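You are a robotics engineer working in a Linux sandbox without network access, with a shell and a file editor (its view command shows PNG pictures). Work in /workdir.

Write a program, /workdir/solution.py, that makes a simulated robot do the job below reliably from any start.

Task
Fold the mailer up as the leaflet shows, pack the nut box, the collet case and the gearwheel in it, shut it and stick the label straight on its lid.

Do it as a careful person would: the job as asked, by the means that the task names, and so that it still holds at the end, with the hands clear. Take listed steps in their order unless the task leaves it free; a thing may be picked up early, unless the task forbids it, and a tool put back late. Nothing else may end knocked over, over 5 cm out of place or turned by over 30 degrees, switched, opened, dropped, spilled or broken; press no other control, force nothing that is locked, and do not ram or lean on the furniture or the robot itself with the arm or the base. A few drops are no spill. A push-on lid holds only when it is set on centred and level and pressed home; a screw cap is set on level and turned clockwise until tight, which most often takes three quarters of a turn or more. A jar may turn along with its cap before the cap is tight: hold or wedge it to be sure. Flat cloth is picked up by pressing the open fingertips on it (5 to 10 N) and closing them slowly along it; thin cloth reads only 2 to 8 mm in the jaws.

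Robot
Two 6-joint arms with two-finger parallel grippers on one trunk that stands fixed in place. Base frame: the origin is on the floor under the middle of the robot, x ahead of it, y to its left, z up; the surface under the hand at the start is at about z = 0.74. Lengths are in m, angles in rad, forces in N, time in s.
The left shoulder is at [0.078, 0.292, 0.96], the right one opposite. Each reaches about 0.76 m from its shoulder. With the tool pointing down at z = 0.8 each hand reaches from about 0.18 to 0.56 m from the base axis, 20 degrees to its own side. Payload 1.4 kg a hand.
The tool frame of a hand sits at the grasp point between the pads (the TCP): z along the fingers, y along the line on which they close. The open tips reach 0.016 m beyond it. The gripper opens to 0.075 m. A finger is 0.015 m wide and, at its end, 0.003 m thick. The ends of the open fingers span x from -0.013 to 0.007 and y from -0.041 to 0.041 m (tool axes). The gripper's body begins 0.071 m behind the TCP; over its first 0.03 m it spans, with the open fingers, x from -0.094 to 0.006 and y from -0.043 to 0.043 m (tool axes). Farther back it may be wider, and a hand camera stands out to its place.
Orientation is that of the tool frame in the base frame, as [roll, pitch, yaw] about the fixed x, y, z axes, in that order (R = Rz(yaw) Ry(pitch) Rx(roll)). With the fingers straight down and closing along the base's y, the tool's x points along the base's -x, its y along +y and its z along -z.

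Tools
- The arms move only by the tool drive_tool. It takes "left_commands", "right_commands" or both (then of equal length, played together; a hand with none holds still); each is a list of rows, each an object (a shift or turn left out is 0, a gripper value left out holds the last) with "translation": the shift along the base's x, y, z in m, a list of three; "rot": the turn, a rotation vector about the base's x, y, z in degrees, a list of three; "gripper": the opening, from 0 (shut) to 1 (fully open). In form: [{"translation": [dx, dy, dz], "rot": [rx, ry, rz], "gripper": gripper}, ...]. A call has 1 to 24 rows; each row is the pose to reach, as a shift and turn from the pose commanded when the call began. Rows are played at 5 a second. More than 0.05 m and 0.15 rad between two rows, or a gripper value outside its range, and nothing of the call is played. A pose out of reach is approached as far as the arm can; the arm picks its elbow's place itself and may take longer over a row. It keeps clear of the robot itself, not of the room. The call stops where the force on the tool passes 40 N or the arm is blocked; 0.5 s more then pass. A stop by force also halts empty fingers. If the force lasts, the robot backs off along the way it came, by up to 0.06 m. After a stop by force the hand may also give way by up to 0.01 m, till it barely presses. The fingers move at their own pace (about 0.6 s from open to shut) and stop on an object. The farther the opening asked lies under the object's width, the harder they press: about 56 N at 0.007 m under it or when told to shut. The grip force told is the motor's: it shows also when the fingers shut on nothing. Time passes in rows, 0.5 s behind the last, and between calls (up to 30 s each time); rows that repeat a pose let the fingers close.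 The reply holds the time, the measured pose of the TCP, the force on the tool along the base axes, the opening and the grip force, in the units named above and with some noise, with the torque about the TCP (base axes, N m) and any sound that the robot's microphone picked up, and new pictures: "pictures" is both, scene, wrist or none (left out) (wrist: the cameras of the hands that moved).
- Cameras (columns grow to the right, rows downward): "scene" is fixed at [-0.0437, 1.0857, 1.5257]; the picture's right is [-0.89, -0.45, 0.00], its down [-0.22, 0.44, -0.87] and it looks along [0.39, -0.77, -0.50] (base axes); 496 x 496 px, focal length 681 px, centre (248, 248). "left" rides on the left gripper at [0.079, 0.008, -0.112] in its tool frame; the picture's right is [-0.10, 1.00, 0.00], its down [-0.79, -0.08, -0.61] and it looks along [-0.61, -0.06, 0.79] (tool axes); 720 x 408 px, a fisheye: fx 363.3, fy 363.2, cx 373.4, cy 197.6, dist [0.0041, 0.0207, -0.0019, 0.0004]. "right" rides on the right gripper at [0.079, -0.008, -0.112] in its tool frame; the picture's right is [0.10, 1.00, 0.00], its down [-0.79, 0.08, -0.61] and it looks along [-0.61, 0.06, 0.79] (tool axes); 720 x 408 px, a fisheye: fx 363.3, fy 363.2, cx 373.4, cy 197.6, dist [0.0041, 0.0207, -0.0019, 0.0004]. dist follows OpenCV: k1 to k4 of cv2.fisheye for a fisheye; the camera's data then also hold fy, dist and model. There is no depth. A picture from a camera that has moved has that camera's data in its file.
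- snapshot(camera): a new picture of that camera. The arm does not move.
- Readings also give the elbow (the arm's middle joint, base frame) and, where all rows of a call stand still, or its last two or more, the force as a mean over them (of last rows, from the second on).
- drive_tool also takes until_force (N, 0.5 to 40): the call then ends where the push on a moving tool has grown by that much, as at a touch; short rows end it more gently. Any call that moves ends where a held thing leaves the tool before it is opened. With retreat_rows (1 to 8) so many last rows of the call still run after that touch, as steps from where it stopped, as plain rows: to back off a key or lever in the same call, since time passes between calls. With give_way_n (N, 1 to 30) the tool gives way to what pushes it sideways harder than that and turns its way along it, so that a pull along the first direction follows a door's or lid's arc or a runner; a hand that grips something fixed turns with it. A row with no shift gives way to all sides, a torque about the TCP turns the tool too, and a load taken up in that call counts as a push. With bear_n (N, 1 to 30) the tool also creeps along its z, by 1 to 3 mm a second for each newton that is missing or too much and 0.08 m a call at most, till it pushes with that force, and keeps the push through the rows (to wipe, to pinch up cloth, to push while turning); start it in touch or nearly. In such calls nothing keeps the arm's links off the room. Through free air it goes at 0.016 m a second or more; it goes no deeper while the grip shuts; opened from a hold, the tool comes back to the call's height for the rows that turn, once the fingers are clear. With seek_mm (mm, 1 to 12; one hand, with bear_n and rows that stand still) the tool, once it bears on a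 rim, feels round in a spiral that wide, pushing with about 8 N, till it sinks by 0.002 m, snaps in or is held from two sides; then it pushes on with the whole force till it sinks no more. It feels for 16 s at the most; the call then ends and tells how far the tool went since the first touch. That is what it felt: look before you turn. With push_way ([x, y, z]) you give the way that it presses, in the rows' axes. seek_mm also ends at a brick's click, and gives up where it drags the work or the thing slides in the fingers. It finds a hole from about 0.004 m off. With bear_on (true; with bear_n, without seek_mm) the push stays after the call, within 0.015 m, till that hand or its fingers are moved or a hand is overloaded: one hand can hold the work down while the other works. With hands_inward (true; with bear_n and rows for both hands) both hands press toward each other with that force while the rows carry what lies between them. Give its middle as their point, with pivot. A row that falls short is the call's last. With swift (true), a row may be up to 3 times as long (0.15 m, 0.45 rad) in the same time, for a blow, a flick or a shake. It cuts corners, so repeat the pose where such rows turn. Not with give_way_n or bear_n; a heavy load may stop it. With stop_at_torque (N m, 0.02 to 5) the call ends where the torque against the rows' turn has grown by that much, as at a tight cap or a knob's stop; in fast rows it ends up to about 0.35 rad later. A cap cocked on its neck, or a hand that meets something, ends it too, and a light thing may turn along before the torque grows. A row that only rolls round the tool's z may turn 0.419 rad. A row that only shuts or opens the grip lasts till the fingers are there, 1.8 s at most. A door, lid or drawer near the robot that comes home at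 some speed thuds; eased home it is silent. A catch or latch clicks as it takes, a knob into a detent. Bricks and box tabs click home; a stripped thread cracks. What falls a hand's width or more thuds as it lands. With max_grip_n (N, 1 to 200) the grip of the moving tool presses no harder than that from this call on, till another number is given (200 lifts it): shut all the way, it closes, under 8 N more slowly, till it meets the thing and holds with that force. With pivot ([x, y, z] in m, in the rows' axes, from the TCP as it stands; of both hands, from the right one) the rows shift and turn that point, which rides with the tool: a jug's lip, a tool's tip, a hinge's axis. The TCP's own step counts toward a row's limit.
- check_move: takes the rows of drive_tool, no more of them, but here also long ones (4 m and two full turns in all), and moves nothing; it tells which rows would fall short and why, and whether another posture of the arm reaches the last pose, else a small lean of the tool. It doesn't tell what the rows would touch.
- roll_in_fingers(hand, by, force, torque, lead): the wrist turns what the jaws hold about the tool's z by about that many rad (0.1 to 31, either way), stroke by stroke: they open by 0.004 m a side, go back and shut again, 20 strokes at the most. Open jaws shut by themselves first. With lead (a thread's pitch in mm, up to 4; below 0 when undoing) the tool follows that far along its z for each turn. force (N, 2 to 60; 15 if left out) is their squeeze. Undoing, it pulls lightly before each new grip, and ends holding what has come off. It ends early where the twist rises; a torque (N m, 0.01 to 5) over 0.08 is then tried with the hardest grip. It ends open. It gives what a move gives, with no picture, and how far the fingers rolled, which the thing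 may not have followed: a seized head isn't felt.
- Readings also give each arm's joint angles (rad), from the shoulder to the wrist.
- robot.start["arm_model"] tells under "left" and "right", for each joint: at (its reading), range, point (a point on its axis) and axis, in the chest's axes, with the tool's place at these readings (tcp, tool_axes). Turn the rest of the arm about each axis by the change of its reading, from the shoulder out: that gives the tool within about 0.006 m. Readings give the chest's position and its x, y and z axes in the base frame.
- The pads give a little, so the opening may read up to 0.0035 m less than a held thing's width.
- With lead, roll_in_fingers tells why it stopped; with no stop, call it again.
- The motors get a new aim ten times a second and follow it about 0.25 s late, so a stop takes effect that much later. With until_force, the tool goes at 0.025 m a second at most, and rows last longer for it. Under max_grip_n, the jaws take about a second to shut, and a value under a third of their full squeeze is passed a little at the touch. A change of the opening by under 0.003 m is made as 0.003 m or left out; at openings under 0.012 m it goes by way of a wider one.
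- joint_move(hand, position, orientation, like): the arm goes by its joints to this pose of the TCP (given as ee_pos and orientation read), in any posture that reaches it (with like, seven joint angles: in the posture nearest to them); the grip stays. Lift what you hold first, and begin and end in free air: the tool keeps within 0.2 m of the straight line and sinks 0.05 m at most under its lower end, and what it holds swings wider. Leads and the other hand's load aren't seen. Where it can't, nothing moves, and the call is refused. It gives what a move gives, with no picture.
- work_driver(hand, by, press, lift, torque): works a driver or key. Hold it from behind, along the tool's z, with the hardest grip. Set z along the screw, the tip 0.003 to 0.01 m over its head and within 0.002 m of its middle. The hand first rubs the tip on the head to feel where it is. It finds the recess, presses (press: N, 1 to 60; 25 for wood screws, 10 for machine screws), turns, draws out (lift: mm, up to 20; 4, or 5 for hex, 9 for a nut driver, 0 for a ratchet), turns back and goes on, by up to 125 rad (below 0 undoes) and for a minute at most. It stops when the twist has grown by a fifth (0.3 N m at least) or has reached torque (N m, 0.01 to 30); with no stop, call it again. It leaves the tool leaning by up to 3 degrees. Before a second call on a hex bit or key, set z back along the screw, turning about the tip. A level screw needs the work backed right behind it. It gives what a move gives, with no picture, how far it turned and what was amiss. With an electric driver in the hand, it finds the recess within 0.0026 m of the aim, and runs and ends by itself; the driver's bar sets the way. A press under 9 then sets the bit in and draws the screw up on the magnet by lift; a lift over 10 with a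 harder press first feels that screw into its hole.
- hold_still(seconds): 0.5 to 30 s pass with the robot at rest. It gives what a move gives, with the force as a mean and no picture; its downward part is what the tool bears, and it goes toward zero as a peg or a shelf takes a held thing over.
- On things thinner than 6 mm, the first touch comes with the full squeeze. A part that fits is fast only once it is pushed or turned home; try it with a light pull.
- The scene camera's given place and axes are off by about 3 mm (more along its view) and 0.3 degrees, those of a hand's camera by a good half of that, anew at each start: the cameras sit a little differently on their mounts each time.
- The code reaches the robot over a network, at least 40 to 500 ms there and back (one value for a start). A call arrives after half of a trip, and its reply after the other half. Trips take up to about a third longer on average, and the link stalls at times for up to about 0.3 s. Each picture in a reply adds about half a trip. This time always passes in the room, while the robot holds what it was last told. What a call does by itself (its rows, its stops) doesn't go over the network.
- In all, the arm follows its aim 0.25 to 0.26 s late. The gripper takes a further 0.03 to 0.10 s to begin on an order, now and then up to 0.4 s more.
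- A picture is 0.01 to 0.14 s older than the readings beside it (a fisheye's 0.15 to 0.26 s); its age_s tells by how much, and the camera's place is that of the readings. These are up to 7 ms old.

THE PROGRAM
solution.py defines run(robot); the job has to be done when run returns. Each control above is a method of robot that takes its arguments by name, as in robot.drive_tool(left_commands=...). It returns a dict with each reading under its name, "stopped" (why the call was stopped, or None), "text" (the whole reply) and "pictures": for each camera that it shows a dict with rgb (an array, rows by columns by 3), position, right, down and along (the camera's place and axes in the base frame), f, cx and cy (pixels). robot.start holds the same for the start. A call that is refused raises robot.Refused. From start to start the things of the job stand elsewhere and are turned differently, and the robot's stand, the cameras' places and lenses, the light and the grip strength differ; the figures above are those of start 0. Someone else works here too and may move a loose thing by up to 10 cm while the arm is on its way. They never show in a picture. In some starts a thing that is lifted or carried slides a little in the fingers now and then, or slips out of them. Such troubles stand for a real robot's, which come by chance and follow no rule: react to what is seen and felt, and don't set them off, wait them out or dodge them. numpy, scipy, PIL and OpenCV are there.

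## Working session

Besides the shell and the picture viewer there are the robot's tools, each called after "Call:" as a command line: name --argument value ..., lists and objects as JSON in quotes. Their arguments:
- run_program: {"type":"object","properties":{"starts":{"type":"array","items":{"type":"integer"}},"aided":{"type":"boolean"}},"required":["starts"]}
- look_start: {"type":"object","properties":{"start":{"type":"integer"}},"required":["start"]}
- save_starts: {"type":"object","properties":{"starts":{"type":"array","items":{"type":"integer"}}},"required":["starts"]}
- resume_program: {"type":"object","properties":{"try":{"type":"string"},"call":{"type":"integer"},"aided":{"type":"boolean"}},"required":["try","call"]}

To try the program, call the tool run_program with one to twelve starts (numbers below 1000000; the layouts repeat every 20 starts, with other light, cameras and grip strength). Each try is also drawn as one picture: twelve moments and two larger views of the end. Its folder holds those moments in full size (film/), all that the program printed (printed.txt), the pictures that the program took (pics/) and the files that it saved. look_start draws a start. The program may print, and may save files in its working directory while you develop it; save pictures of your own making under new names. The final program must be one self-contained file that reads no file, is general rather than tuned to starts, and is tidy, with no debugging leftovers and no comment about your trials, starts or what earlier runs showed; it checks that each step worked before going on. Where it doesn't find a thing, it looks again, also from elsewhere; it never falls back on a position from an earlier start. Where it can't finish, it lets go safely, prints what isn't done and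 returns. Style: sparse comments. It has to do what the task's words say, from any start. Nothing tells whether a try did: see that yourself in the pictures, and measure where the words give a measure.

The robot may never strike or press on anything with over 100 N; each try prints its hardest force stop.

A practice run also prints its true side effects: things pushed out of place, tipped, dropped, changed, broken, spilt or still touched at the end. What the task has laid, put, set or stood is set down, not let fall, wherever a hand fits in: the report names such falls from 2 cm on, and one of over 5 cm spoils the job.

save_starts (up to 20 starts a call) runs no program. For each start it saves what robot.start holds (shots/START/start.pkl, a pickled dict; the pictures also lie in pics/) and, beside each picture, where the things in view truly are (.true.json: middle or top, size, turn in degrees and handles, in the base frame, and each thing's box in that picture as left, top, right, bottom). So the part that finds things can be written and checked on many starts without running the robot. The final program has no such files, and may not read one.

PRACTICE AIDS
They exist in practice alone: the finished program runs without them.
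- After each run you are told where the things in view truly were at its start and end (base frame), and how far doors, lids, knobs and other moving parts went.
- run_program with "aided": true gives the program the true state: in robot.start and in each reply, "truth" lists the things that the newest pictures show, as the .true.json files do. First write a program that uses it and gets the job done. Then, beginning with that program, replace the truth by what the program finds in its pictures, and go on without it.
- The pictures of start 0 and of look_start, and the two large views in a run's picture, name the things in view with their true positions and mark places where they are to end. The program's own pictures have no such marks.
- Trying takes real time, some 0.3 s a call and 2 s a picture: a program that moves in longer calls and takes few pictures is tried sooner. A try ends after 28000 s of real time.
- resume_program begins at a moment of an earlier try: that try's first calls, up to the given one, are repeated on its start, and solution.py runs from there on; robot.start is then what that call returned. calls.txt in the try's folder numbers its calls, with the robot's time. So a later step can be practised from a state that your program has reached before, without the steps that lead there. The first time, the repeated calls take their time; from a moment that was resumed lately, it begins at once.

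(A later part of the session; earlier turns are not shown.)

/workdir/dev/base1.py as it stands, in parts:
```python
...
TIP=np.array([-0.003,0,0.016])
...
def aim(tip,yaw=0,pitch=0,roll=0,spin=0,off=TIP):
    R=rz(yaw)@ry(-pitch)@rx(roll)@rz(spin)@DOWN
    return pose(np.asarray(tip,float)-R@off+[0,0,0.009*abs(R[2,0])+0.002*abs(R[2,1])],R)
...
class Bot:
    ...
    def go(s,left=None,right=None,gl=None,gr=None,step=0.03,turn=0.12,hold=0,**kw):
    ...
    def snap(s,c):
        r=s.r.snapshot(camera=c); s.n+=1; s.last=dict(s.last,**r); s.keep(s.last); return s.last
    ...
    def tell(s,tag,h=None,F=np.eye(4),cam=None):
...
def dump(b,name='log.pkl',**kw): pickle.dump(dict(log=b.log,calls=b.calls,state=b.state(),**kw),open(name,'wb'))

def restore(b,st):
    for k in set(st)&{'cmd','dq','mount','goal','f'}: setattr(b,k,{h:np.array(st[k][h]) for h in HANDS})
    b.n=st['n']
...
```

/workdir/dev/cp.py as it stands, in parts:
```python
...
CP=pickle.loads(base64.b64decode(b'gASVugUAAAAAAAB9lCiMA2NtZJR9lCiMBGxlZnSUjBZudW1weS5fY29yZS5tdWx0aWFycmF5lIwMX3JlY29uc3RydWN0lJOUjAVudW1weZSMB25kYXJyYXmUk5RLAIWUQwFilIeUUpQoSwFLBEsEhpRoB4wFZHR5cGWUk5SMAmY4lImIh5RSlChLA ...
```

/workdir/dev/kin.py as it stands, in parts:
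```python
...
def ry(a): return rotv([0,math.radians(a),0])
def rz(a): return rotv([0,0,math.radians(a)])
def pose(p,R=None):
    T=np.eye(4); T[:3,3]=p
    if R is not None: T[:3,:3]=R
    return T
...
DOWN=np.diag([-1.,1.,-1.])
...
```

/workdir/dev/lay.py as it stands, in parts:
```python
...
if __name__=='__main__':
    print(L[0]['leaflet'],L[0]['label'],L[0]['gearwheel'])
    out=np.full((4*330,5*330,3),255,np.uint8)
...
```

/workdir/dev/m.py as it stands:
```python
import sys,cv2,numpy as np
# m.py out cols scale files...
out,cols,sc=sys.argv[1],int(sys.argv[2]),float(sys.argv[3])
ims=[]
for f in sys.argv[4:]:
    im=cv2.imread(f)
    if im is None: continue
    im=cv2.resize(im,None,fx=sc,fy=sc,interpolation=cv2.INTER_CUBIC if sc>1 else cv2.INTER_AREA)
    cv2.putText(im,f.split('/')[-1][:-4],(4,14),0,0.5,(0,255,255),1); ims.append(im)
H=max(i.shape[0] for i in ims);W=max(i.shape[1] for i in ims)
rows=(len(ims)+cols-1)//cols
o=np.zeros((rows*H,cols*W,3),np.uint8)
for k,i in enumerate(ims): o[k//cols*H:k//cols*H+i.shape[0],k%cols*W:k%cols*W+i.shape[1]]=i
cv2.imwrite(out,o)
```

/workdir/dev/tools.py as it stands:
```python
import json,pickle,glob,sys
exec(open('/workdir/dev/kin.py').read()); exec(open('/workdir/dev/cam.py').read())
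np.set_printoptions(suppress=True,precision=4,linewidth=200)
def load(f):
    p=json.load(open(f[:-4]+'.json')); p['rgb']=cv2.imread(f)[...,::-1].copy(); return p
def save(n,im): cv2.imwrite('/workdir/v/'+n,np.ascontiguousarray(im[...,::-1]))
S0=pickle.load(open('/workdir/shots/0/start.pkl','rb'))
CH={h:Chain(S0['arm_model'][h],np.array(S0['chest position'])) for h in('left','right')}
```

View /workdir/v/a.png

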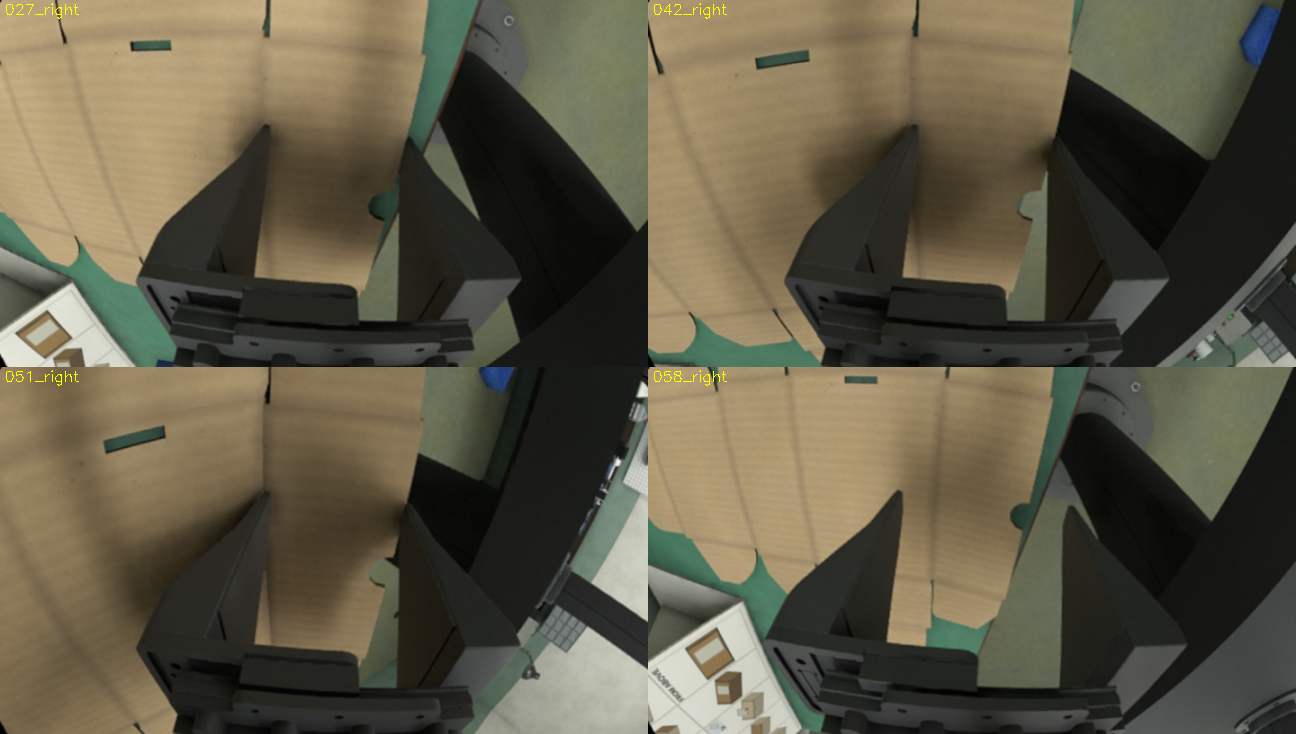

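```bash
cd /workdir; sed -i "s/print(L\[0\]\['leaflet'\],L\[0\]\['label'\],L\[0\]\['gearwheel'\])/print(L[9]['leaflet'],L[0]['label'],L[0]['gearwheel'])/" dev/lay.py; python3 dev/lay.py && python3 -c "
import cv2;im=cv2.imread('/workdir/v/a.png');cv2.imwrite('/workdir/v/a.png',cv2.resize(im,None,fx=0.85,fy=0.85,interpolation=cv2.INTER_AREA))"
```

```text
{'name': 'leaflet', 'centre': [0.634, 0.293, 0.873], 'size': [0.42, 0.193, 0.265], 'yaw': -91.0, 'tilt': 0, 'foot_top_z': [0.74, 1.005], 'box': [274, 200, 673, 468]} {'name': 'label', 'centre': [0.61, -0.28, 0.806], 'size': [0.06, 0.085, 0.0], 'yaw': -90.0, 'tilt': 0, 'foot_top_z': [0.805, 0.806], 'box': [110, 279, 152, 314]} {'name': 'gearwheel', 'centre': [0.479, 0.252, 0.748], 'size': [0.039, 0.039, 0.017], 'yaw': -157.0, 'tilt': 0, 'foot_top_z': [0.74, 0.757], 'box': [420, 162, 452, 193]}
0 mailer [ 0.42 -0.07] -92 label [ 0.61 -0.28] -90 -
1 mailer [ 0.35 -0.12] -98 label [ 0.51 -0.33] -90 -
2 mailer [ 0.3 -0.2] -60 label [ 0.46 -0.38] -90 -
3 mailer [ 0.41 -0.06] -88 label [ 0.51 -0.28] -90 leafle [0.58 0.3 ] -89
4 mailer [ 0.38 -0.14] -94 label [ 0.51 -0.33] -90 -
5 mailer [0.34 0.04] -88 label [ 0.46 -0.18] -90 leafle [0.53 0.4 ] -90
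6 mailer [ 0.45 -0.02] -99 label [ 0.61 -0.28] -90 -
7 mailer [ 0.36 -0.04] -87 label [ 0.46 -0.23] -90 leafle [0.53 0.36] -90
8 mailer [ 0.38 -0.14] -81 label [ 0.51 -0.33] -90 leafle [0.58 0.26] -90
9 mailer [ 0.38 -0.09] -84 label [ 0.56 -0.28] -90 leafle [0.63 0.29] -91
10 mailer [0.28 0.02] -116 label [ 0.46 -0.23] -90 -
11 mailer [ 0.41 -0.1 ] -97 label [ 0.56 -0.33] -90 -
12 mailer [0.33 0.02] -110 label [ 0.51 -0.18] -90 -
13 mailer [ 0.37 -0.18] -73 label [ 0.56 -0.38] -90 -
14 mailer [ 0.4  -0.09] -108 label [ 0.61 -0.28] -90 -
15 mailer [ 0.33 -0.13] -81 label [ 0.51 -0.33] -90 -
16 mailer [ 0.44 -0.06] -111 label [ 0.61 -0.28] -90 -
17 mailer [ 0.29 -0.08] -90 label [ 0.46 -0.33] -90 -
18 mailer [ 0.31 -0.13] -70 label [ 0.51 -0.33] -90 -
19 mailer [ 0.41 -0.12] -93 label [ 0.56 -0.33] -90 -
```

View /workdir/v/a.png

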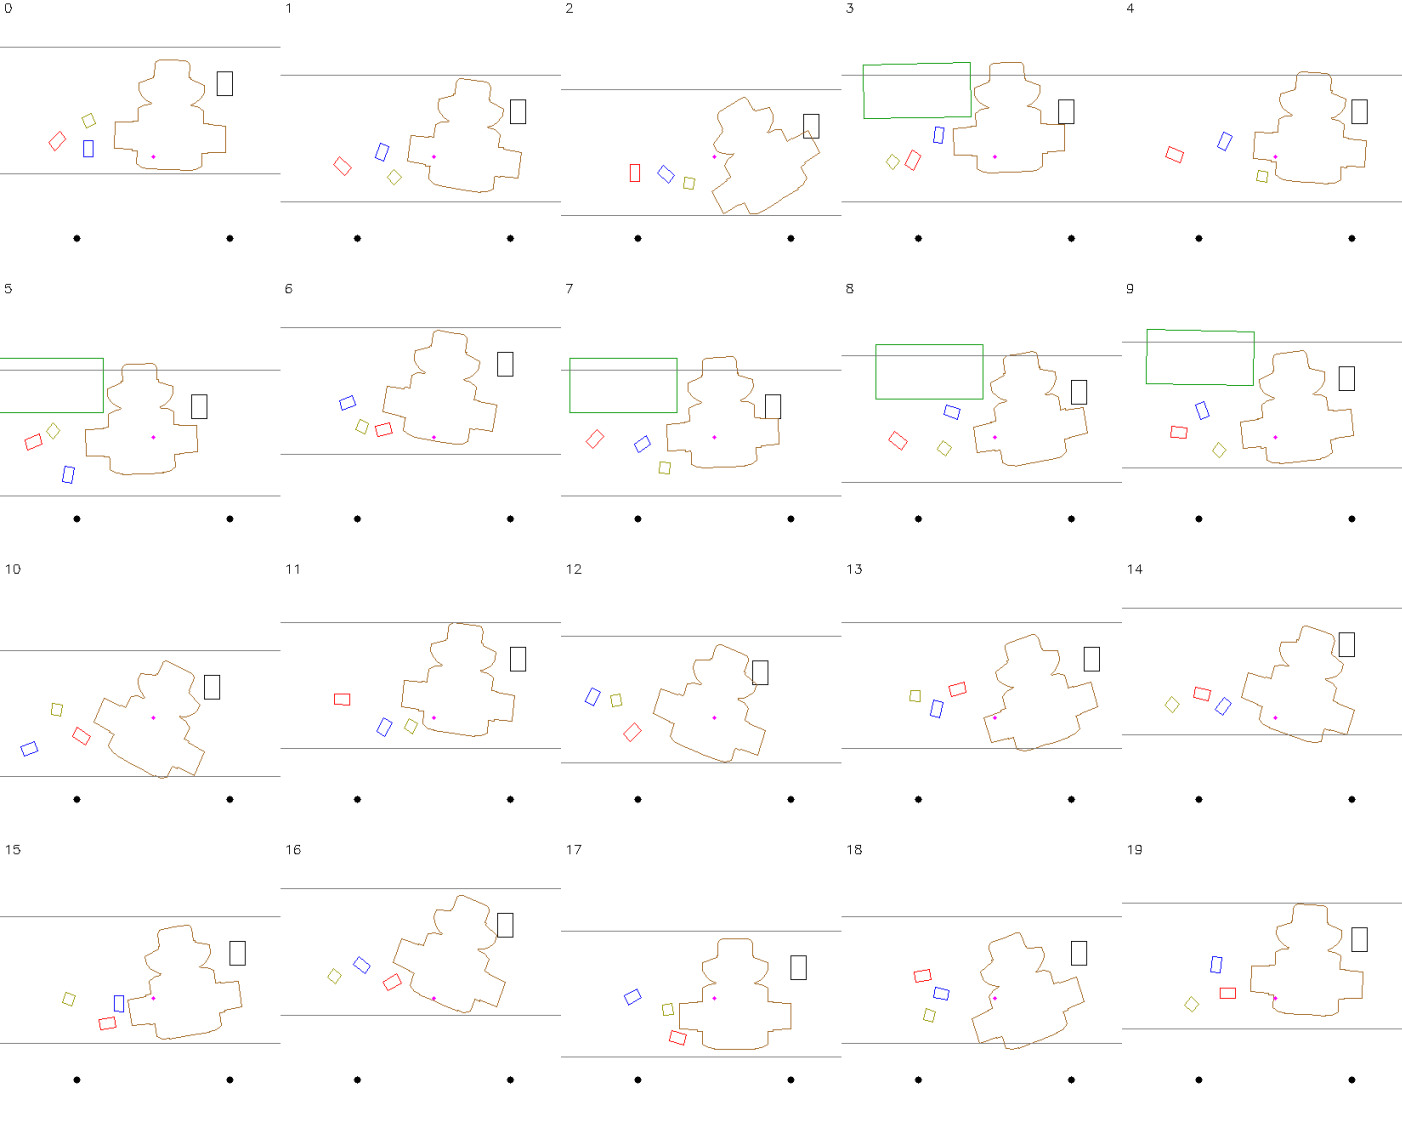

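```bash
cd /workdir/dev; cat > e4.py <<'EOF'
def run(robot):
    b=Bot(robot); restore(b,CP); F=CP['F']
    V=lambda *v:F[:3,:3]@v
    def P(xa,za,tilt,op,y=-30,w=1):
        R=ry(tilt)@rz(90)@DOWN; a=np.array([-0.003,-op/2e3,0.016]); b.at['right']=a*[1,w,1]
        return F@pose(np.array([xa,y,za])/1e3-R@a,R)
    see=lambda tag:b.tell(tag,'right',F,'right')
    op=lambda:b.last['right_opening']*1e3
    b.go(right=P(-46,40,-3,75),gr=1,hold=2)
    b.go(right=P(-47,8,-3,75),hold=1)
    b.go(right=P(-47,3,-3,75,w=0),fr=V(0,0,-3),hold=1)
    b.go(right=P(-48,3,-3,75,w=0.6),fr=V(0,0,-12),hold=2,ramp=3); see('press')
    for k in range(6):
        b.go(gr=0,hold=5,max_grip_n=6); see('sq')
        if op()<30: break
        o=op()
        b.go(right=[P(-53,3,t,o) for t in range(-3,37,3)],hold=2,turn=0.06); see('tilt')
        b.go(gr=min(1,(o+12)/75),hold=3); see('open')
        o=min(75,o+12)
        b.go(right=[P(-53,3,t,o) for t in range(36,-1,-6)],gr=1,hold=2,turn=0.11); see('back')
        b.go(right=P(-53,3,0,75),hold=1)
    b.go(gr=0.3,hold=3,fr=V(0,0,0)); see('open')
    b.go(right=P(-45,90,0,40),gr=0.6,hold=3); see('up')
    dump(b,F=F)
EOF
./mk ../runs/006_start9/cp_cal.pkl e4.py
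```

```text
(no output)
```

Call:
resume_program --try "006_start9" --call 12 --aided true

```text
start 9: the program ran to its end; ended at 64 s after 20 calls; force stops 0; side effects: none; picture: runs/016_start9/film.png
truly, at the start (base frame, m): mailer middle [0.38, -0.086, 0.741], turned -84.0 degrees; nut box middle [0.446, 0.284, 0.748], turned 22.0 degrees; mailer inside top [0.384, -0.085, 0.743], turned -84.0 degrees; collet case middle [0.367, 0.377, 0.748], turned -94.0 degrees; gearwheel middle [0.304, 0.219, 0.748], turned -131.0 degrees; label middle [0.56, -0.28, 0.806], turned -90.0 degrees; mailer left inner wall middle [0.36, 0.1, 0.741], turned to -0.0 degrees (shut 90.0, open 0.0); mailer front wall middle [0.296, -0.095, 0.741], turned to 0.0 degrees (shut 90.0, open 0.0); mailer left wall top middle [0.364, 0.065, 0.741], turned to -0.0 degrees (shut 90.0, open 0.0); mailer left front ear middle [0.287, 0.007, 0.741], turned to -0.0 degrees (shut 90.0, open 0.0); mailer left outer wall middle [0.367, 0.03, 0.741], turned to -0.0 degrees (shut 90.0, open 0.0); mailer right front ear middle [0.308, -0.197, 0.741], turned to -0.0 degrees (shut 90.0, open 0.0); mailer left back ear middle [0.451, 0.025, 0.741], turned to 0.0 degrees (shut 90.0, open 0.0); mailer right outer wall middle [0.392, -0.201, 0.741], turned to -0.0 degrees (shut 90.0, open 0.0); mailer back wall middle [0.463, -0.077, 0.741], turned to -0.0 degrees (shut 90.0, open 0.0); leaflet middle [0.634, 0.293, 0.873], turned -91.0 degrees
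truly, at the end (base frame, m): mailer middle [0.377, -0.086, 0.742], turned -84.0 degrees; nut box middle [0.446, 0.284, 0.748], turned 22.0 degrees; mailer inside top [0.381, -0.085, 0.743], turned -84.0 degrees; collet case middle [0.367, 0.377, 0.748], turned -94.0 degrees; gearwheel middle [0.304, 0.219, 0.748], turned -131.0 degrees; label middle [0.56, -0.28, 0.806], turned -90.0 degrees; mailer front wall middle [0.293, -0.094, 0.742], turned to -0.0 degrees (shut 90.0, open 0.0); mailer right front ear middle [0.305, -0.196, 0.742], turned to 0.0 degrees (shut 90.0, open 0.0); mailer right outer wall middle [0.389, -0.201, 0.742], turned to 0.0 degrees (shut 90.0, open 0.0); mailer right wall top middle [0.392, -0.237, 0.742], turned to -0.0 degrees (shut 90.0, open 0.0); mailer left front ear middle [0.284, 0.008, 0.742], turned to 0.0 degrees (shut 90.0, open 0.0); mailer back wall middle [0.46, -0.077, 0.741], turned to 0.0 degrees (shut 90.0, open 0.0); mailer right back ear middle [0.469, -0.179, 0.742], turned to 0.0 degrees (shut 90.0, open 0.0); mailer left outer wall middle [0.365, 0.03, 0.742], turned to 0.0 degrees (shut 90.0, open 0.0); mailer right inner wall middle [0.396, -0.272, 0.742], turned to -0.0 degrees (shut 90.0, open 0.0); mailer left wall top middle [0.361, 0.065, 0.742], turned to 0.0 degrees (shut 90.0, open 0.0)
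truly, parts that move: mailer left inner wall turns from 90 (shut) to 0 (open) degrees: -0 at the start, -0 to -0 on the way, -0 at the end; mailer front wall turns from 90 (shut) to 0 (open) degrees: 0 at the start, 0 to 0 on the way, -0 at the end; mailer left wall top turns from 90 (shut) to 0 (open) degrees: -0 at the start, -0 to -0 on the way, 0 at the end; mailer left front ear turns from 90 (shut) to 0 (open) degrees: -0 at the start, -0 to -0 on the way, 0 at the end; mailer left outer wall turns from 90 (shut) to 0 (open) degrees: -0 at the start, -0 to -0 on the way, 0 at the end; mailer right front ear turns from 90 (shut) to 0 (open) degrees: -0 at the start, -0 to -0 on the way, 0 at the end; mailer left back ear turns from 90 (shut) to 0 (open) degrees: 0 at the start, 0 to 0 on the way, 0 at the end; mailer right outer wall turns from 90 (shut) to 0 (open) degrees: -0 at the start, -0 to -0 on the way, 0 at the end
press n=17 tip [-87.4 -29.4  -0.9] lag [ 1.7 -0.5  1.9] F [ -0.1   0.4 -11. ] op 74.6 g 0.1 rot [0.2 0.8 0.2] | M [0.38, -0.086, 0.741] -84.0 0
sq n=19 tip [-88.9 -29.4  -1.1] lag [ 3.2 -0.5  2. ] F [ -0.    0.2 -11.1] op 58.3 g 3.9 rot [0.3 0.7 0. ] | M [0.379, -0.086, 0.742] -84.0 0
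tilt n=21 tip [-67.1 -28.2   0.3] lag [-8.9 -1.7 18.2] F [ 0.   0.9 -6.1] op 0.9 g 0.0 rot [ 1.1 -2.8  0.9] | M [0.379, -0.086, 0.742] -84.0 0
open n=23 tip [-91.  -29.4  20.1] lag [13.7 -0.5 -0.7] F [  2.1  -0.2 -10.4] op 69.5 g 0.0 rot [ 0.2  3.2 -0.6] | M [0.379, -0.086, 0.742] -84.0 0
back n=25 tip [-102.2  -27.4    1.8] lag [13.1 -2.2  1. ] F [  1.8  -0.8 -13.1] op 74.3 g 0.0 rot [ 1.1  3.3 -0.1] | M [0.379, -0.086, 0.742] -84.0 0
sq n=28 tip [-91.  -26.    0.2] lag [ 0.3 -3.6  2.7] F [ -0.3  -0.1 -10.2] op 0.0 g 18.0 rot [1.2 0.6 0.5] | M [0.376, -0.086, 0.742] -84.0 0
open n=30 tip [-91.9 -30.5   3. ] lag [ 1.3  0.5 -0.1] F [ 0.2 -0.1 -0.1] op 21.9 g 0.0 rot [0.  0.2 0.1] | M [0.377, -0.086, 0.742] -84.0 0
up n=32 tip [-66.8 -30.4  88. ] lag [1.7 0.3 1.9] F [-0.   0.1  1.1] op 45.1 g 0.1 rot [-0.2  0.4 -0. ] | M [0.377, -0.086, 0.742] -84.0 0
```

```bash
cd /workdir/dev; sed -i 's/fr=V(0,0,-12)/fr=V(0,0,-21)/; s/max_grip_n=6/max_grip_n=7/' e4.py; ./mk ../runs/006_start9/cp_cal.pkl e4.py
```

```text
(no output)
```

Call:
resume_program --try "006_start9" --call 12 --aided true

```text
start 9: the program ran to its end; ended at 128 s after 63 calls; force stops 0; side effects: none; picture: runs/017_start9/film.png
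truly, at the start (base frame, m): mailer middle [0.38, -0.086, 0.741], turned -84.0 degrees; nut box middle [0.446, 0.284, 0.748], turned 22.0 degrees; mailer inside top [0.384, -0.085, 0.743], turned -84.0 degrees; collet case middle [0.367, 0.377, 0.748], turned -94.0 degrees; gearwheel middle [0.304, 0.219, 0.748], turned -131.0 degrees; label middle [0.56, -0.28, 0.806], turned -90.0 degrees; mailer left inner wall middle [0.36, 0.1, 0.741], turned to -0.0 degrees (shut 90.0, open 0.0); mailer front wall middle [0.296, -0.095, 0.741], turned to 0.0 degrees (shut 90.0, open 0.0); mailer left wall top middle [0.364, 0.065, 0.741], turned to -0.0 degrees (shut 90.0, open 0.0); mailer left front ear middle [0.287, 0.007, 0.741], turned to -0.0 degrees (shut 90.0, open 0.0); mailer left outer wall middle [0.367, 0.03, 0.741], turned to -0.0 degrees (shut 90.0, open 0.0); mailer right front ear middle [0.308, -0.197, 0.741], turned to -0.0 degrees (shut 90.0, open 0.0); mailer left back ear middle [0.451, 0.025, 0.741], turned to 0.0 degrees (shut 90.0, open 0.0); mailer right outer wall middle [0.392, -0.201, 0.741], turned to -0.0 degrees (shut 90.0, open 0.0); mailer back wall middle [0.463, -0.077, 0.741], turned to -0.0 degrees (shut 90.0, open 0.0); leaflet middle [0.634, 0.293, 0.873], turned -91.0 degrees
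truly, at the end (base frame, m): mailer middle [0.366, -0.084, 0.742], turned -82.0 degrees; nut box middle [0.446, 0.284, 0.748], turned 22.0 degrees; mailer inside top [0.37, -0.084, 0.743], turned -82.0 degrees; collet case middle [0.367, 0.377, 0.748], turned -94.0 degrees; gearwheel middle [0.304, 0.219, 0.748], turned -131.0 degrees; label middle [0.56, -0.28, 0.806], turned -90.0 degrees; mailer front wall middle [0.297, -0.094, 0.768], turned to 55.4 degrees (shut 90.0, open 0.0); mailer right front ear middle [0.313, -0.196, 0.767], turned to 0.0 degrees (shut 90.0, open 0.0); mailer right outer wall middle [0.383, -0.199, 0.742], turned to 0.0 degrees (shut 90.0, open 0.0); mailer left front ear middle [0.283, 0.007, 0.767], turned to 0.0 degrees (shut 90.0, open 0.0); mailer right wall top middle [0.388, -0.234, 0.742], turned to -0.0 degrees (shut 90.0, open 0.0); mailer back wall middle [0.45, -0.072, 0.742], turned to -0.0 degrees (shut 90.0, open 0.0); mailer right back ear middle [0.463, -0.174, 0.742], turned to 0.0 degrees (shut 90.0, open 0.0); mailer right inner wall middle [0.393, -0.269, 0.742], turned to -0.0 degrees (shut 90.0, open 0.0); mailer left outer wall middle [0.35, 0.031, 0.742], turned to 0.0 degrees (shut 90.0, open 0.0); mailer left back ear middle [0.433, 0.029, 0.742], turned to 0.1 degrees (shut 90.0, open 0.0)
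truly, parts that move: mailer left inner wall turns from 90 (shut) to 0 (open) degrees: -0 at the start, -0 to -0 on the way, -0 at the end; mailer front wall turns from 90 (shut) to 0 (open) degrees: 0 at the start, 0 to 111.4 on the way, 55.4 at the end; mailer left wall top turns from 90 (shut) to 0 (open) degrees: -0 at the start, -0 to -0 on the way, -0 at the end; mailer left front ear turns from 90 (shut) to 0 (open) degrees: -0 at the start, -0 to -0 on the way, 0 at the end; mailer left outer wall turns from 90 (shut) to 0 (open) degrees: -0 at the start, -0 to 0.1 on the way, 0 at the end; mailer right front ear turns from 90 (shut) to 0 (open) degrees: -0 at the start, -0 to -0 on the way, 0 at the end; mailer left back ear turns from 90 (shut) to 0 (open) degrees: 0 at the start, 0 to 0.1 on the way, 0.1 at the end; mailer right outer wall turns from 90 (shut) to 0 (open) degrees: -0 at the start, -0 to 0.3 on the way, 0 at the end
 [-0.1 -0.   0.7] | M [0.375, -0.085, 0.741] -83.0 0 | fw 51
open n=41 tip [-84.9 -31.4  18.6] lag [7.  1.2 1.3] F [  0.8   0.9 -19.5] op 72.1 g 0.0 rot [-0.4  1.3  0.6] | M [0.375, -0.085, 0.742] -83.0 0 | fw 22
back n=43 tip [-97.  -28.7   0.4] lag [ 7.  -1.   2.5] F [  0.3   0.3 -20.2] op 74.8 g 0.1 rot [ 1.   2.2 -0.1] | M [0.375, -0.085, 0.742] -83.0 0 | fw 17
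sq n=46 tip [-92.5 -29.8  -0.5] lag [ 1.7 -0.   3.4] F [ -0.6   0.8 -18.7] op 61.0 g 4.7 rot [0.8 0.8 0.1] | M [0.373, -0.084, 0.742] -82.0 0 | fw 17
tilt n=48 tip [-82.  -30.8  14.9] lag [4.2 0.6 4.8] F [  0.7   1.1 -18.6] op 60.4 g 4.6 rot [-0.5  0.3  0.7] | M [0.373, -0.084, 0.741] -82.0 0 | fw 53
open n=50 tip [-85.9 -30.8  18.7] lag [7.9 0.6 1.1] F [  0.9   0.9 -19.5] op 71.9 g 0.0 rot [-0.8  1.5  0.2] | M [0.373, -0.084, 0.742] -82.0 0 | fw 24
back n=52 tip [-97.5 -28.9   0.4] lag [ 7.3 -0.9  2.5] F [  0.3   0.4 -20.2] op 74.8 g 0.0 rot [ 0.6  2.4 -0.1] | M [0.373, -0.084, 0.742] -82.0 0 | fw 20
sq n=55 tip [-92.6 -28.9  -0.2] lag [ 1.9 -1.   3.2] F [ -0.6   0.8 -19.1] op 59.3 g 6.0 rot [0.4 0.5 0.5] | M [0.372, -0.084, 0.742] -82.0 0 | fw 20
tilt n=57 tip [-82.  -30.7  14.7] lag [4.8 0.5 4.5] F [  0.8   1.1 -18.7] op 59.2 g 4.6 rot [-0.5  0.6  1. ] | M [0.372, -0.084, 0.741] -82.0 0 | fw 56
open n=59 tip [-85.6 -30.5  18.1] lag [8.2 0.4 1.4] F [  1.    0.8 -19.4] op 69.9 g 0.1 rot [-0.4  1.8  0.2] | M [0.372, -0.084, 0.742] -82.0 0 | fw 27
back n=61 tip [-98.  -28.8   0.6] lag [ 8.7 -1.1  2.2] F [  0.5   0.3 -20.7] op 74.6 g 0.1 rot [ 0.6  2.4 -0. ] | M [0.372, -0.084, 0.742] -82.0 0 | fw 22
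sq n=64 tip [-92.3 -28.4  -0.3] lag [ 1.5 -1.5  3.3] F [ -0.6   0.7 -19. ] op 56.6 g 5.3 rot [0.4 0.7 0.8] | M [0.37, -0.084, 0.742] -81.0 0 | fw 27
tilt n=66 tip [-63.1 -28.7   0.6] lag [-12.1  -1.4  17.3] F [ -0.    1.6 -16. ] op 11.6 g 0.0 rot [ 1.2 -3.5  2. ] | M [0.37, -0.083, 0.741] -81.0 0 | fw 111
open n=68 tip [-83.8 -29.5  17.5] lag [ 7.6 -0.5  1.1] F [  1.    0.6 -19.7] op 67.8 g 0.1 rot [-0.1  1.7 -0.1] | M [0.37, -0.083, 0.742] -81.0 0 | fw 56
back n=70 tip [-96.4 -27.6   0.7] lag [ 8.4 -2.1  2.1] F [  0.6   0.1 -20.8] op 74.6 g 0.0 rot [ 1.1  2.5 -0.2] | M [0.37, -0.083, 0.742] -81.0 0 | fw 56
open n=73 tip [-90.2 -30.7   3.1] lag [-0.2  0.7 -0.1] F [-0.1  0.   0. ] op 56.6 g 0.1 rot [ 0.  -0.1 -0.1] | M [0.367, -0.084, 0.742] -82.0 0 | fw 56
up n=75 tip [-66.1 -32.1  89.4] lag [1.1 2.1 0.6] F [-0.1  0.1  0.5] op 46.6 g 0.1 rot [-0.1  0.1 -0.2] | M [0.366, -0.084, 0.742] -82.0 0 | fw 55
```

```bash
cd /workdir; cut -c1-220 runs/017_start9/printed.txt | sed 's/rot \[[^]]*\]//; s/lag \[[^]]*\]//' | head -16
```

```text
press n=17 tip [-88.4 -29.   -1.9]  F [ -0.2   0.5 -19.4] op 74.5 g 0.1  | M [0.38, -0.086, 0.741] -84.0 0
sq n=19 tip [-89.8 -29.2  -2. ]  F [ -0.3   0.6 -19.6] op 58.7 g 9.4  | M [0.379, -0.086, 0.742] -84.0 0
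tilt n=21 tip [-80.1 -31.6  15.9]  F [  0.4   1.2 -19.3] op 58.7 g 9.0  | M [0.379, -0.086, 0.741] -84.0 0 | fw 38
open n=23 tip [-81.5 -31.1  17.1]  F [  0.5   1.  -19.6] op 69.4 g 0.0  | M [0.379, -0.086, 0.742] -84.0 0 | fw 14
back n=25 tip [-94.1 -28.9  -0.2]  F [ -0.1   0.5 -19.6] op 75.0 g 0.0  | M [0.379, -0.086, 0.742] -84.0 0 | fw 11
sq n=28 tip [-90.  -29.3  -0.9]  F [ -1.    1.  -18.1] op 61.4 g 10.6  | M [0.377, -0.086, 0.742] -84.0 0 | fw 11
tilt n=30 tip [-79.9 -31.4  14.8]  F [  0.5   1.2 -18.8] op 60.9 g 7.2  | M [0.377, -0.086, 0.741] -84.0 0 | fw 47
open n=32 tip [-83.8 -31.5  18.6]  F [  0.7   1.  -19.7] op 72.6 g 0.0  | M [0.377, -0.086, 0.742] -84.0 0 | fw 19
back n=34 tip [-95.  -29.    0.3]  F [  0.1   0.6 -19.9] op 74.0 g 0.1  | M [0.377, -0.086, 0.742] -84.0 0 | fw 15
sq n=37 tip [-91.2 -29.   -0.6]  F [ -0.8   0.9 -18.5] op 60.9 g 8.7  | M [0.375, -0.085, 0.742] -83.0 0 | fw 15
tilt n=39 tip [-80.8 -31.   14.8]  F [  0.6   1.1 -18.6] op 60.4 g 5.8  | M [0.375, -0.085, 0.741] -83.0 0 | fw 51
open n=41 tip [-84.9 -31.4  18.6]  F [  0.8   0.9 -19.5] op 72.1 g 0.0  | M [0.375, -0.085, 0.742] -83.0 0 | fw 22
back n=43 tip [-97.  -28.7   0.4]  F [  0.3   0.3 -20.2] op 74.8 g 0.1  | M [0.375, -0.085, 0.742] -83.0 0 | fw 17
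sq n=46 tip [-92.5 -29.8  -0.5]  F [ -0.6   0.8 -18.7] op 61.0 g 4.7  | M [0.373, -0.084, 0.742] -82.0 0 | fw 17
tilt n=48 tip [-82.  -30.8  14.9]  F [  0.7   1.1 -18.6] op 60.4 g 4.6  | M [0.373, -0.084, 0.741] -82.0 0 | fw 53
open n=50 tip [-85.9 -30.8  18.7]  F [  0.9   0.9 -19.5] op 71.9 g 0.0  | M [0.373, -0.084, 0.742] -82.0 0 | fw 24
```

```bash
cd /workdir/dev
python3 - <<'EOF'
import pickle
d=pickle.load(open('/workdir/runs/017_start9/log.pkl','rb')); pickle.dump(dict(d['state'],F=d['F']),open('/workdir/runs/017_start9/cp_end.pkl','wb')); print(d['state']['n'])
EOF
tail -2 ../runs/017_start9/calls.txt | cut -c1-200
cat > e6.py <<'EOF'
def run(robot):
    b=Bot(robot); restore(b,CP); F=pose([0.366,-0.084,0.74],rz(8))
    V=lambda *v:F[:3,:3]@v
    A=lambda x,y,z,*a,**k:F@aim(np.array([x,y,z])/1e3,*a,**k)
    see=lambda tag:b.tell(tag,'right',F,'right')
    b.at['right']=TIP
    b.go(right=A(-110,-50,90,90),gr=0,left=A(35,70,60,-70,30),gl=0)
    b.go(right=A(-110,-50,42,90),left=A(35,70,5,-70,30),hold=1)
    b.go(left=A(35,70,3,-70,30),fl=V(0,0,-12),hold=2,ramp=2); b.tell('hold','left',F)
    for x,z in[(-90,42),(-75,46),(-55,48),(-35,48),(-20,38),(-10,26),(-7,16),(-7,10),(-7,5),(-7,0)]:
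        b.go(right=A(x,-50,z,90),hold=2,step=0.01); see(f'{x} {z}')
    for x,z in[(-7,10),(-10,26),(-20,38),(-35,48),(-55,48),(-75,48),(-110,60)]:
        b.go(right=A(x,-50,z,90),hold=1,step=0.01); see(f'{x} {z}')
    for t in(2,5,20):
        robot.hold_still(seconds=t); b.n+=1; see(f'wait {t}')
    dump(b,F=F)
EOF
./mk ../runs/017_start9/cp_end.pkl e6.py
```

```text
75
74 127.8 s drive_tool
75 127.9 s snapshot
```

Call:
resume_program --try "017_start9" --call 75 --aided true

```text
start 9: the program ran to its end; ended at 187 s after 43 calls; force stops 0; side effects: spares box is still touched; picture: runs/018_start9/film.png
truly, at the start (base frame, m): mailer middle [0.38, -0.086, 0.741], turned -84.0 degrees; nut box middle [0.446, 0.284, 0.748], turned 22.0 degrees; mailer inside top [0.384, -0.085, 0.743], turned -84.0 degrees; collet case middle [0.367, 0.377, 0.748], turned -94.0 degrees; gearwheel middle [0.304, 0.219, 0.748], turned -131.0 degrees; label middle [0.56, -0.28, 0.806], turned -90.0 degrees; mailer left inner wall middle [0.36, 0.1, 0.741], turned to -0.0 degrees (shut 90.0, open 0.0); mailer front wall middle [0.296, -0.095, 0.741], turned to 0.0 degrees (shut 90.0, open 0.0); mailer left wall top middle [0.364, 0.065, 0.741], turned to -0.0 degrees (shut 90.0, open 0.0); mailer left front ear middle [0.287, 0.007, 0.741], turned to -0.0 degrees (shut 90.0, open 0.0); mailer left outer wall middle [0.367, 0.03, 0.741], turned to -0.0 degrees (shut 90.0, open 0.0); mailer right front ear middle [0.308, -0.197, 0.741], turned to -0.0 degrees (shut 90.0, open 0.0); mailer left back ear middle [0.451, 0.025, 0.741], turned to 0.0 degrees (shut 90.0, open 0.0); mailer right outer wall middle [0.392, -0.201, 0.741], turned to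 -0.0 degrees (shut 90.0, open 0.0); mailer back wall middle [0.463, -0.077, 0.741], turned to -0.0 degrees (shut 90.0, open 0.0); leaflet middle [0.634, 0.293, 0.873], turned -91.0 degrees
truly, at the end (base frame, m): mailer middle [0.369, -0.085, 0.741], turned -80.0 degrees; nut box middle [0.446, 0.284, 0.748], turned 22.0 degrees; mailer inside top [0.373, -0.084, 0.743], turned -80.0 degrees; collet case middle [0.367, 0.377, 0.748], turned -94.0 degrees; gearwheel middle [0.304, 0.219, 0.748], turned -131.0 degrees; label middle [0.56, -0.28, 0.806], turned -90.0 degrees; mailer left outer wall middle [0.349, 0.03, 0.742], turned to 0.0 degrees (shut 90.0, open 0.0); mailer left back ear middle [0.433, 0.03, 0.742], turned to 0.1 degrees (shut 90.0, open 0.0); mailer left wall top middle [0.343, 0.065, 0.742], turned to -0.0 degrees (shut 90.0, open 0.0); mailer front wall middle [0.312, -0.094, 0.773], turned to 79.8 degrees (shut 90.0, open 0.0); mailer right front ear middle [0.329, -0.196, 0.772], turned to -1.2 degrees (shut 90.0, open 0.0); mailer left front ear middle [0.295, 0.007, 0.772], turned to -1.2 degrees (shut 90.0, open 0.0); mailer back wall middle [0.452, -0.071, 0.742], turned to 0.0 degrees (shut 90.0, open 0.0); mailer left inner wall middle [0.337, 0.099, 0.742], turned to 0.0 degrees (shut 90.0, open 0.0); mailer left lid wing middle [0.516, 0.037, 0.742], turned to 0.0 degrees (shut 90.0, open 0.0); mailer right outer wall middle [0.388, -0.199, 0.742], turned to 0.0 degrees (shut 90.0, open 0.0)
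truly, parts that move: mailer left inner wall turns from 90 (shut) to 0 (open) degrees: -0 at the start, -0 to -0 on the way, 0 at the end; mailer front wall turns from 90 (shut) to 0 (open) degrees: 0 at the start, 0 to 138.7 on the way, 79.8 at the end; mailer left wall top turns from 90 (shut) to 0 (open) degrees: -0 at the start, -0 to -0 on the way, -0 at the end; mailer left front ear turns from 90 (shut) to 0 (open) degrees: -0 at the start, -7.8 to -0 on the way, -1.2 at the end; mailer left outer wall turns from 90 (shut) to 0 (open) degrees: -0 at the start, -0 to 0.1 on the way, 0 at the end; mailer right front ear turns from 90 (shut) to 0 (open) degrees: -0 at the start, -7.8 to -0 on the way, -1.2 at the end; mailer left back ear turns from 90 (shut) to 0 (open) degrees: 0 at the start, 0 to 0.1 on the way, 0.1 at the end; mailer right outer wall turns from 90 (shut) to 0 (open) degrees: -0 at the start, -0 to 0.3 on the way, 0 at the end
3] | M [0.367, -0.084, 0.741] -81.0 0 | rfe -1 | fw 134 | lfe -1
  TEXT 93 ['the right forearm leant on something, up to 7 N']
-7 10 n=94 tip [-27.9 -55.1  23.4] lag [ 19.9   4.8 -13.7] F [ 3.3 -0.6 -9.9] op 0.0 g 38.7 rot [-1.1  3.6 -0.3] | M [0.367, -0.084, 0.741] -81.0 0 | rfe -2 | fw 136 | lfe -2
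  TEXT 95 ['the right forearm leant on something, up to 6 N']
-7 5 n=96 tip [-29.  -55.9  19.9] lag [ 20.9   5.5 -15.3] F [  3.6  -0.6 -11.1] op 0.0 g 38.3 rot [-1.3  4.  -0.5] | M [0.367, -0.084, 0.741] -81.0 0 | rfe -6 | fw 138 | lfe -6
  TEXT 97 ['the right forearm leant on something, up to 4 N']
-7 0 n=98 tip [-30.4 -56.3  18. ] lag [ 22.2   5.9 -18.4] F [  4.   -0.7 -13.2] op 0.0 g 38.6 rot [-1.4  4.4 -0.6] | M [0.367, -0.084, 0.741] -81.0 0 | rfe -8 | fw 139 | lfe -8
-7 10 n=100 tip [-30.5 -56.2  18.7] lag [22.3  5.8 -9.1] F [ 3.4 -0.3 -7.4] op 0.0 g 38.0 rot [-1.4  4.5 -0.6] | M [0.367, -0.084, 0.741] -81.0 0 | rfe -8 | fw 138 | lfe -8
-10 26 n=102 tip [-33.1 -56.7  21.6] lag [21.8  6.3  4. ] F [2.7 0.4 0.7] op 0.0 g 38.5 rot [-1.4  4.9 -0.6] | M [0.367, -0.084, 0.741] -81.0 0 | rfe -1 | fw 132 | lfe -1
-20 38 n=104 tip [-34.9 -54.8  35.2] lag [14.   4.6  2.5] F [1.8 0.2 0.4] op 0.0 g 38.4 rot [-0.8  3.3 -0.3] | M [0.368, -0.085, 0.742] -80.0 0 | rfe -1 | fw 115 | lfe -1
-35 48 n=106 tip [-43.2 -53.1  45.1] lag [7.6 3.1 2.8] F [1.  0.1 1.1] op 0.0 g 38.1 rot [-0.3  2.1 -0.1] | M [0.369, -0.085, 0.742] -80.0 0 | rfe -1 | fw 101 | lfe -1
-55 48 n=108 tip [-58.4 -50.8  45.9] lag [3.1 0.8 2.1] F [ 0.4 -0.1  1.1] op 0.0 g 38.6 rot [ 0.1  1.  -0.1] | M [0.369, -0.085, 0.742] -80.0 0 | rfe -1 | fw 88 | lfe -1
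-75 48 n=110 tip [-76.2 -48.3  46.9] lag [ 1.  -1.5  1.1] F [ 0.2 -0.4  0.6] op 0.0 g 38.6 rot [ 0.4  0.4 -0. ] | M [0.369, -0.085, 0.741] -80.0 0 | fw 80 | rfe -1 | lfe -1
-110 60 n=112 tip [-110.7  -48.6   59.2] lag [ 0.6 -1.3  0.8] F [ 0.2 -0.3  0.4] op 0.0 g 38.4 rot [0.4 0.3 0.1] | M [0.369, -0.085, 0.741] -80.0 0 | fw 80 | rfe -1 | lfe -1
wait 2 n=114 tip [-110.7  -48.6   59.2] lag [ 0.6 -1.3  0.8] F [ 0.2 -0.3  0.4] op 0.0 g 38.4 rot [0.4 0.3 0.1] | M [0.369, -0.085, 0.741] -80.0 0 | fw 80 | rfe -1 | lfe -1
wait 5 n=116 tip [-110.7  -48.6   59.2] lag [ 0.6 -1.3  0.8] F [ 0.2 -0.3  0.4] op 0.0 g 38.4 rot [0.4 0.3 0.1] | M [0.369, -0.085, 0.741] -80.0 0 | fw 80 | rfe -1 | lfe -1
wait 20 n=118 tip [-110.7  -48.6   59.2] lag [ 0.6 -1.3  0.8] F [ 0.2 -0.3  0.4] op 0.0 g 38.4 rot [0.4 0.3 0.1] | M [0.369, -0.085, 0.741] -80.0 0 | fw 80 | rfe -1 | lfe -1
```

```bash
cd /workdir; sed 's/rot \[[^]]*\]//; s/op .*| M/M/' runs/018_start9/printed.txt | head -14
```

```text
hold n=78 tip [34.4 72.2  3.5] lag [ 0.6 -2.1 -0.5] F [  0.6  -0.6 -13. ] op 0.0 g 31.4 
-90 42 n=80 tip [-92.5 -51.   42.7] lag [ 2.4  0.9 -0.7] F [ 0.3  0.  -0.8] M [0.366, -0.084, 0.741] -82.0 0 | fw 56
-75 46 n=82 tip [-82.4 -51.3  48.4] lag [ 7.   1.3 -2.4] F [ 1.2 -0.3 -2.7] M [0.366, -0.084, 0.741] -82.0 0 | fw 66
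-55 48 n=84 tip [-66.1 -52.1  50.2] lag [10.6  2.  -2.3] F [ 1.6 -0.3 -2.7] M [0.366, -0.084, 0.741] -82.0 0 | fw 82
-35 48 n=86 tip [-45.9 -52.2  49. ] lag [10.3  2.2 -1.1] F [ 1.5 -0.2 -1.7] M [0.366, -0.084, 0.741] -82.0 0 | fw 100
-20 38 n=88 tip [-37.  -53.3  40.8] lag [16.1  3.  -3. ] F [ 2.3 -0.2 -3.3] M [0.367, -0.084, 0.741] -81.0 0 | fw 111
  TEXT 89 ['the right forearm leant on something, up to 6 N']
-10 26 n=90 tip [-32.2 -54.7  32. ] lag [21.2  4.4 -6.4] F [ 2.9 -0.3 -5.4] M [0.367, -0.084, 0.741] -81.0 0 | fw 122
  TEXT 91 ['the right forearm leant on something, up to 6 N']
-7 16 n=92 tip [-27.3 -54.9  25. ] lag [19.4  4.6 -9.3] F [ 2.9 -0.4 -7.1] M [0.367, -0.084, 0.741] -81.0 0 | rfe -1 | fw 134 | lfe -1
  TEXT 93 ['the right forearm leant on something, up to 7 N']
-7 10 n=94 tip [-27.9 -55.1  23.4] lag [ 19.9   4.8 -13.7] F [ 3.3 -0.6 -9.9] M [0.367, -0.084, 0.741] -81.0 0 | rfe -2 | fw 136 | lfe -2
  TEXT 95 ['the right forearm leant on something, up to 6 N']
-7 5 n=96 tip [-29.  -55.9  19.9] lag [ 20.9   5.5 -15.3] F [  3.6  -0.6 -11.1] M [0.367, -0.084, 0.741] -81.0 0 | rfe -6 | fw 138 | lfe -6
```

```bash
cd /workdir; ls runs/018_start9/film; python3 dev/m.py v/a.png 3 0.9 runs/018_start9/film/0[356]*
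```

```text
00_28s.png
01_44s.png
02_59s.png
03_65s.png
04_77s.png
05_89s.png
06_105s.png
07_121s.png
08_135s.png
09_143s.png
10_160s.png
11_187s.png
```

View /workdir/v/a.png

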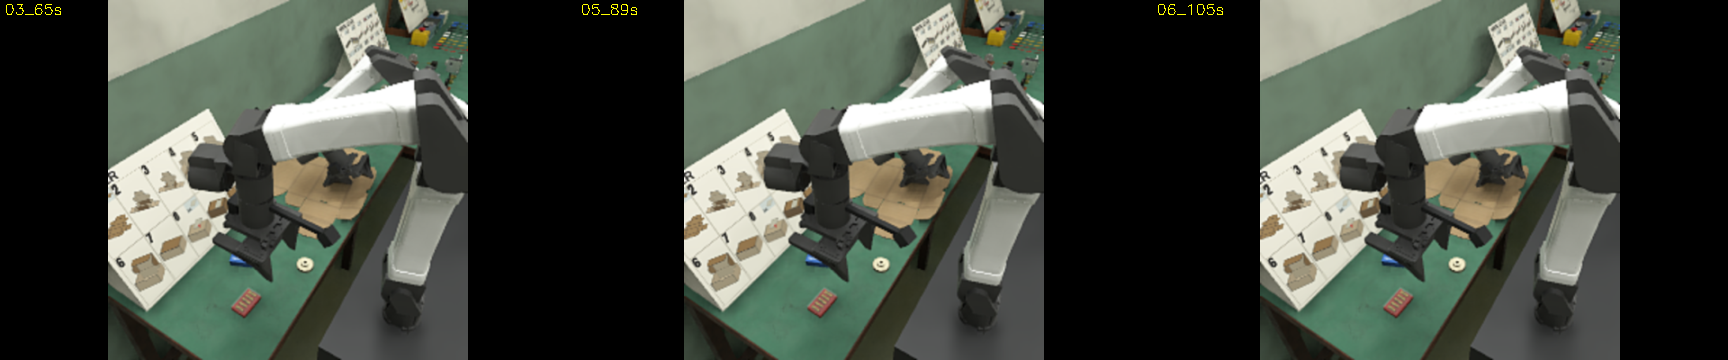

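```bash
cd /workdir; python3 -c "
import cv2,numpy as np
ims=[cv2.imread('runs/018_start9/film/'+f) for f in('09_143s.png','10_160s.png')]
print(ims[0].shape)
cv2.imwrite('v/a.png',np.hstack([cv2.resize(i[20:300,180:470],None,fx=2.4,fy=2.4,interpolation=cv2.INTER_CUBIC) for i in ims]))"
```

```text
(400, 640, 3)
```

View /workdir/v/a.png

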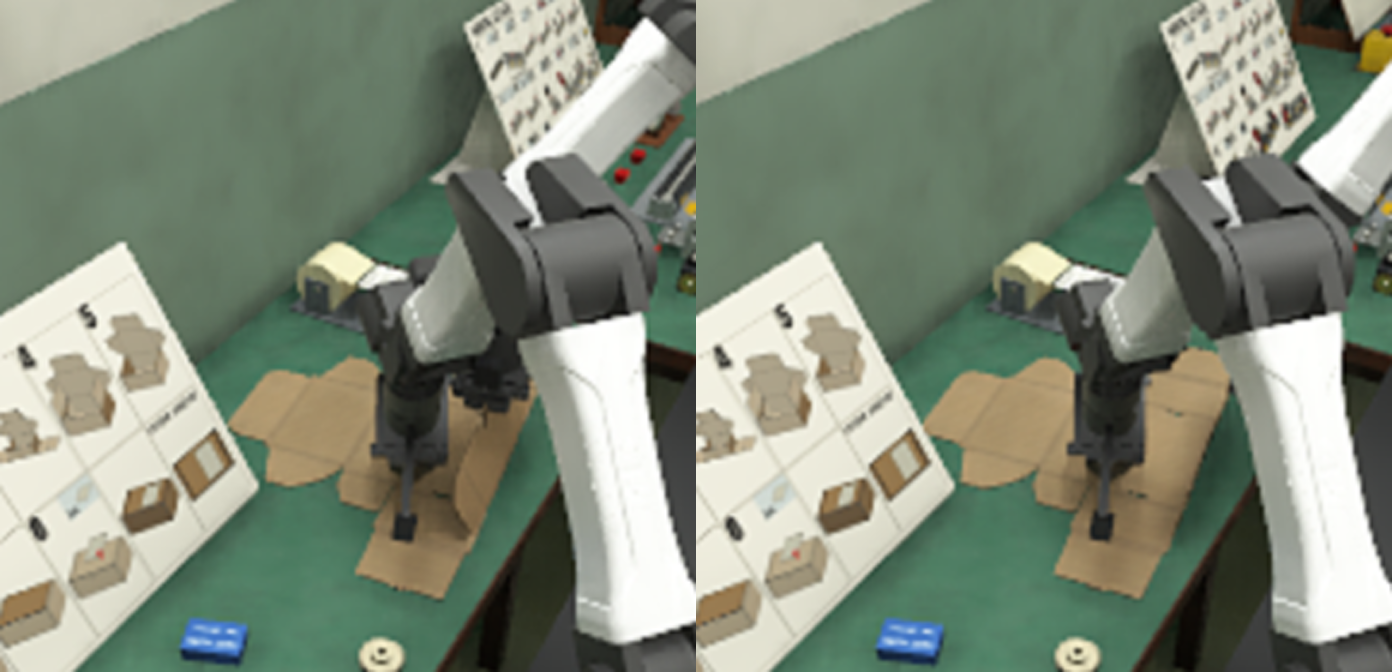

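```bash
cd /workdir/dev
cat > e6.py <<'EOF'
def run(robot):
    b=Bot(robot); restore(b,CP); F=CP['F']
    b.go(right=aim([0.33,-0.17,0.86],90,38),gr=1,left=aim([0.33,0.06,0.82],0,0),gl=1,hold=2)
    for yaw,g,x,y in[(0,1,0.31,0.04),(-45,1,0.32,0.05),(-90,1,0.35,0.07),(-90,0,0.35,0.07),(-135,0,0.37,0.06),(0,0,0.31,0.04),(50,0,0.33,0.05)]:
        b.go(left=aim([x,y,0.82],yaw,0),gl=g,hold=4); b.snap('right')
    dump(b,F=F)
EOF
./mk ../runs/006_start9/cp_cal.pkl e6.py
```

```text
(no output)
```

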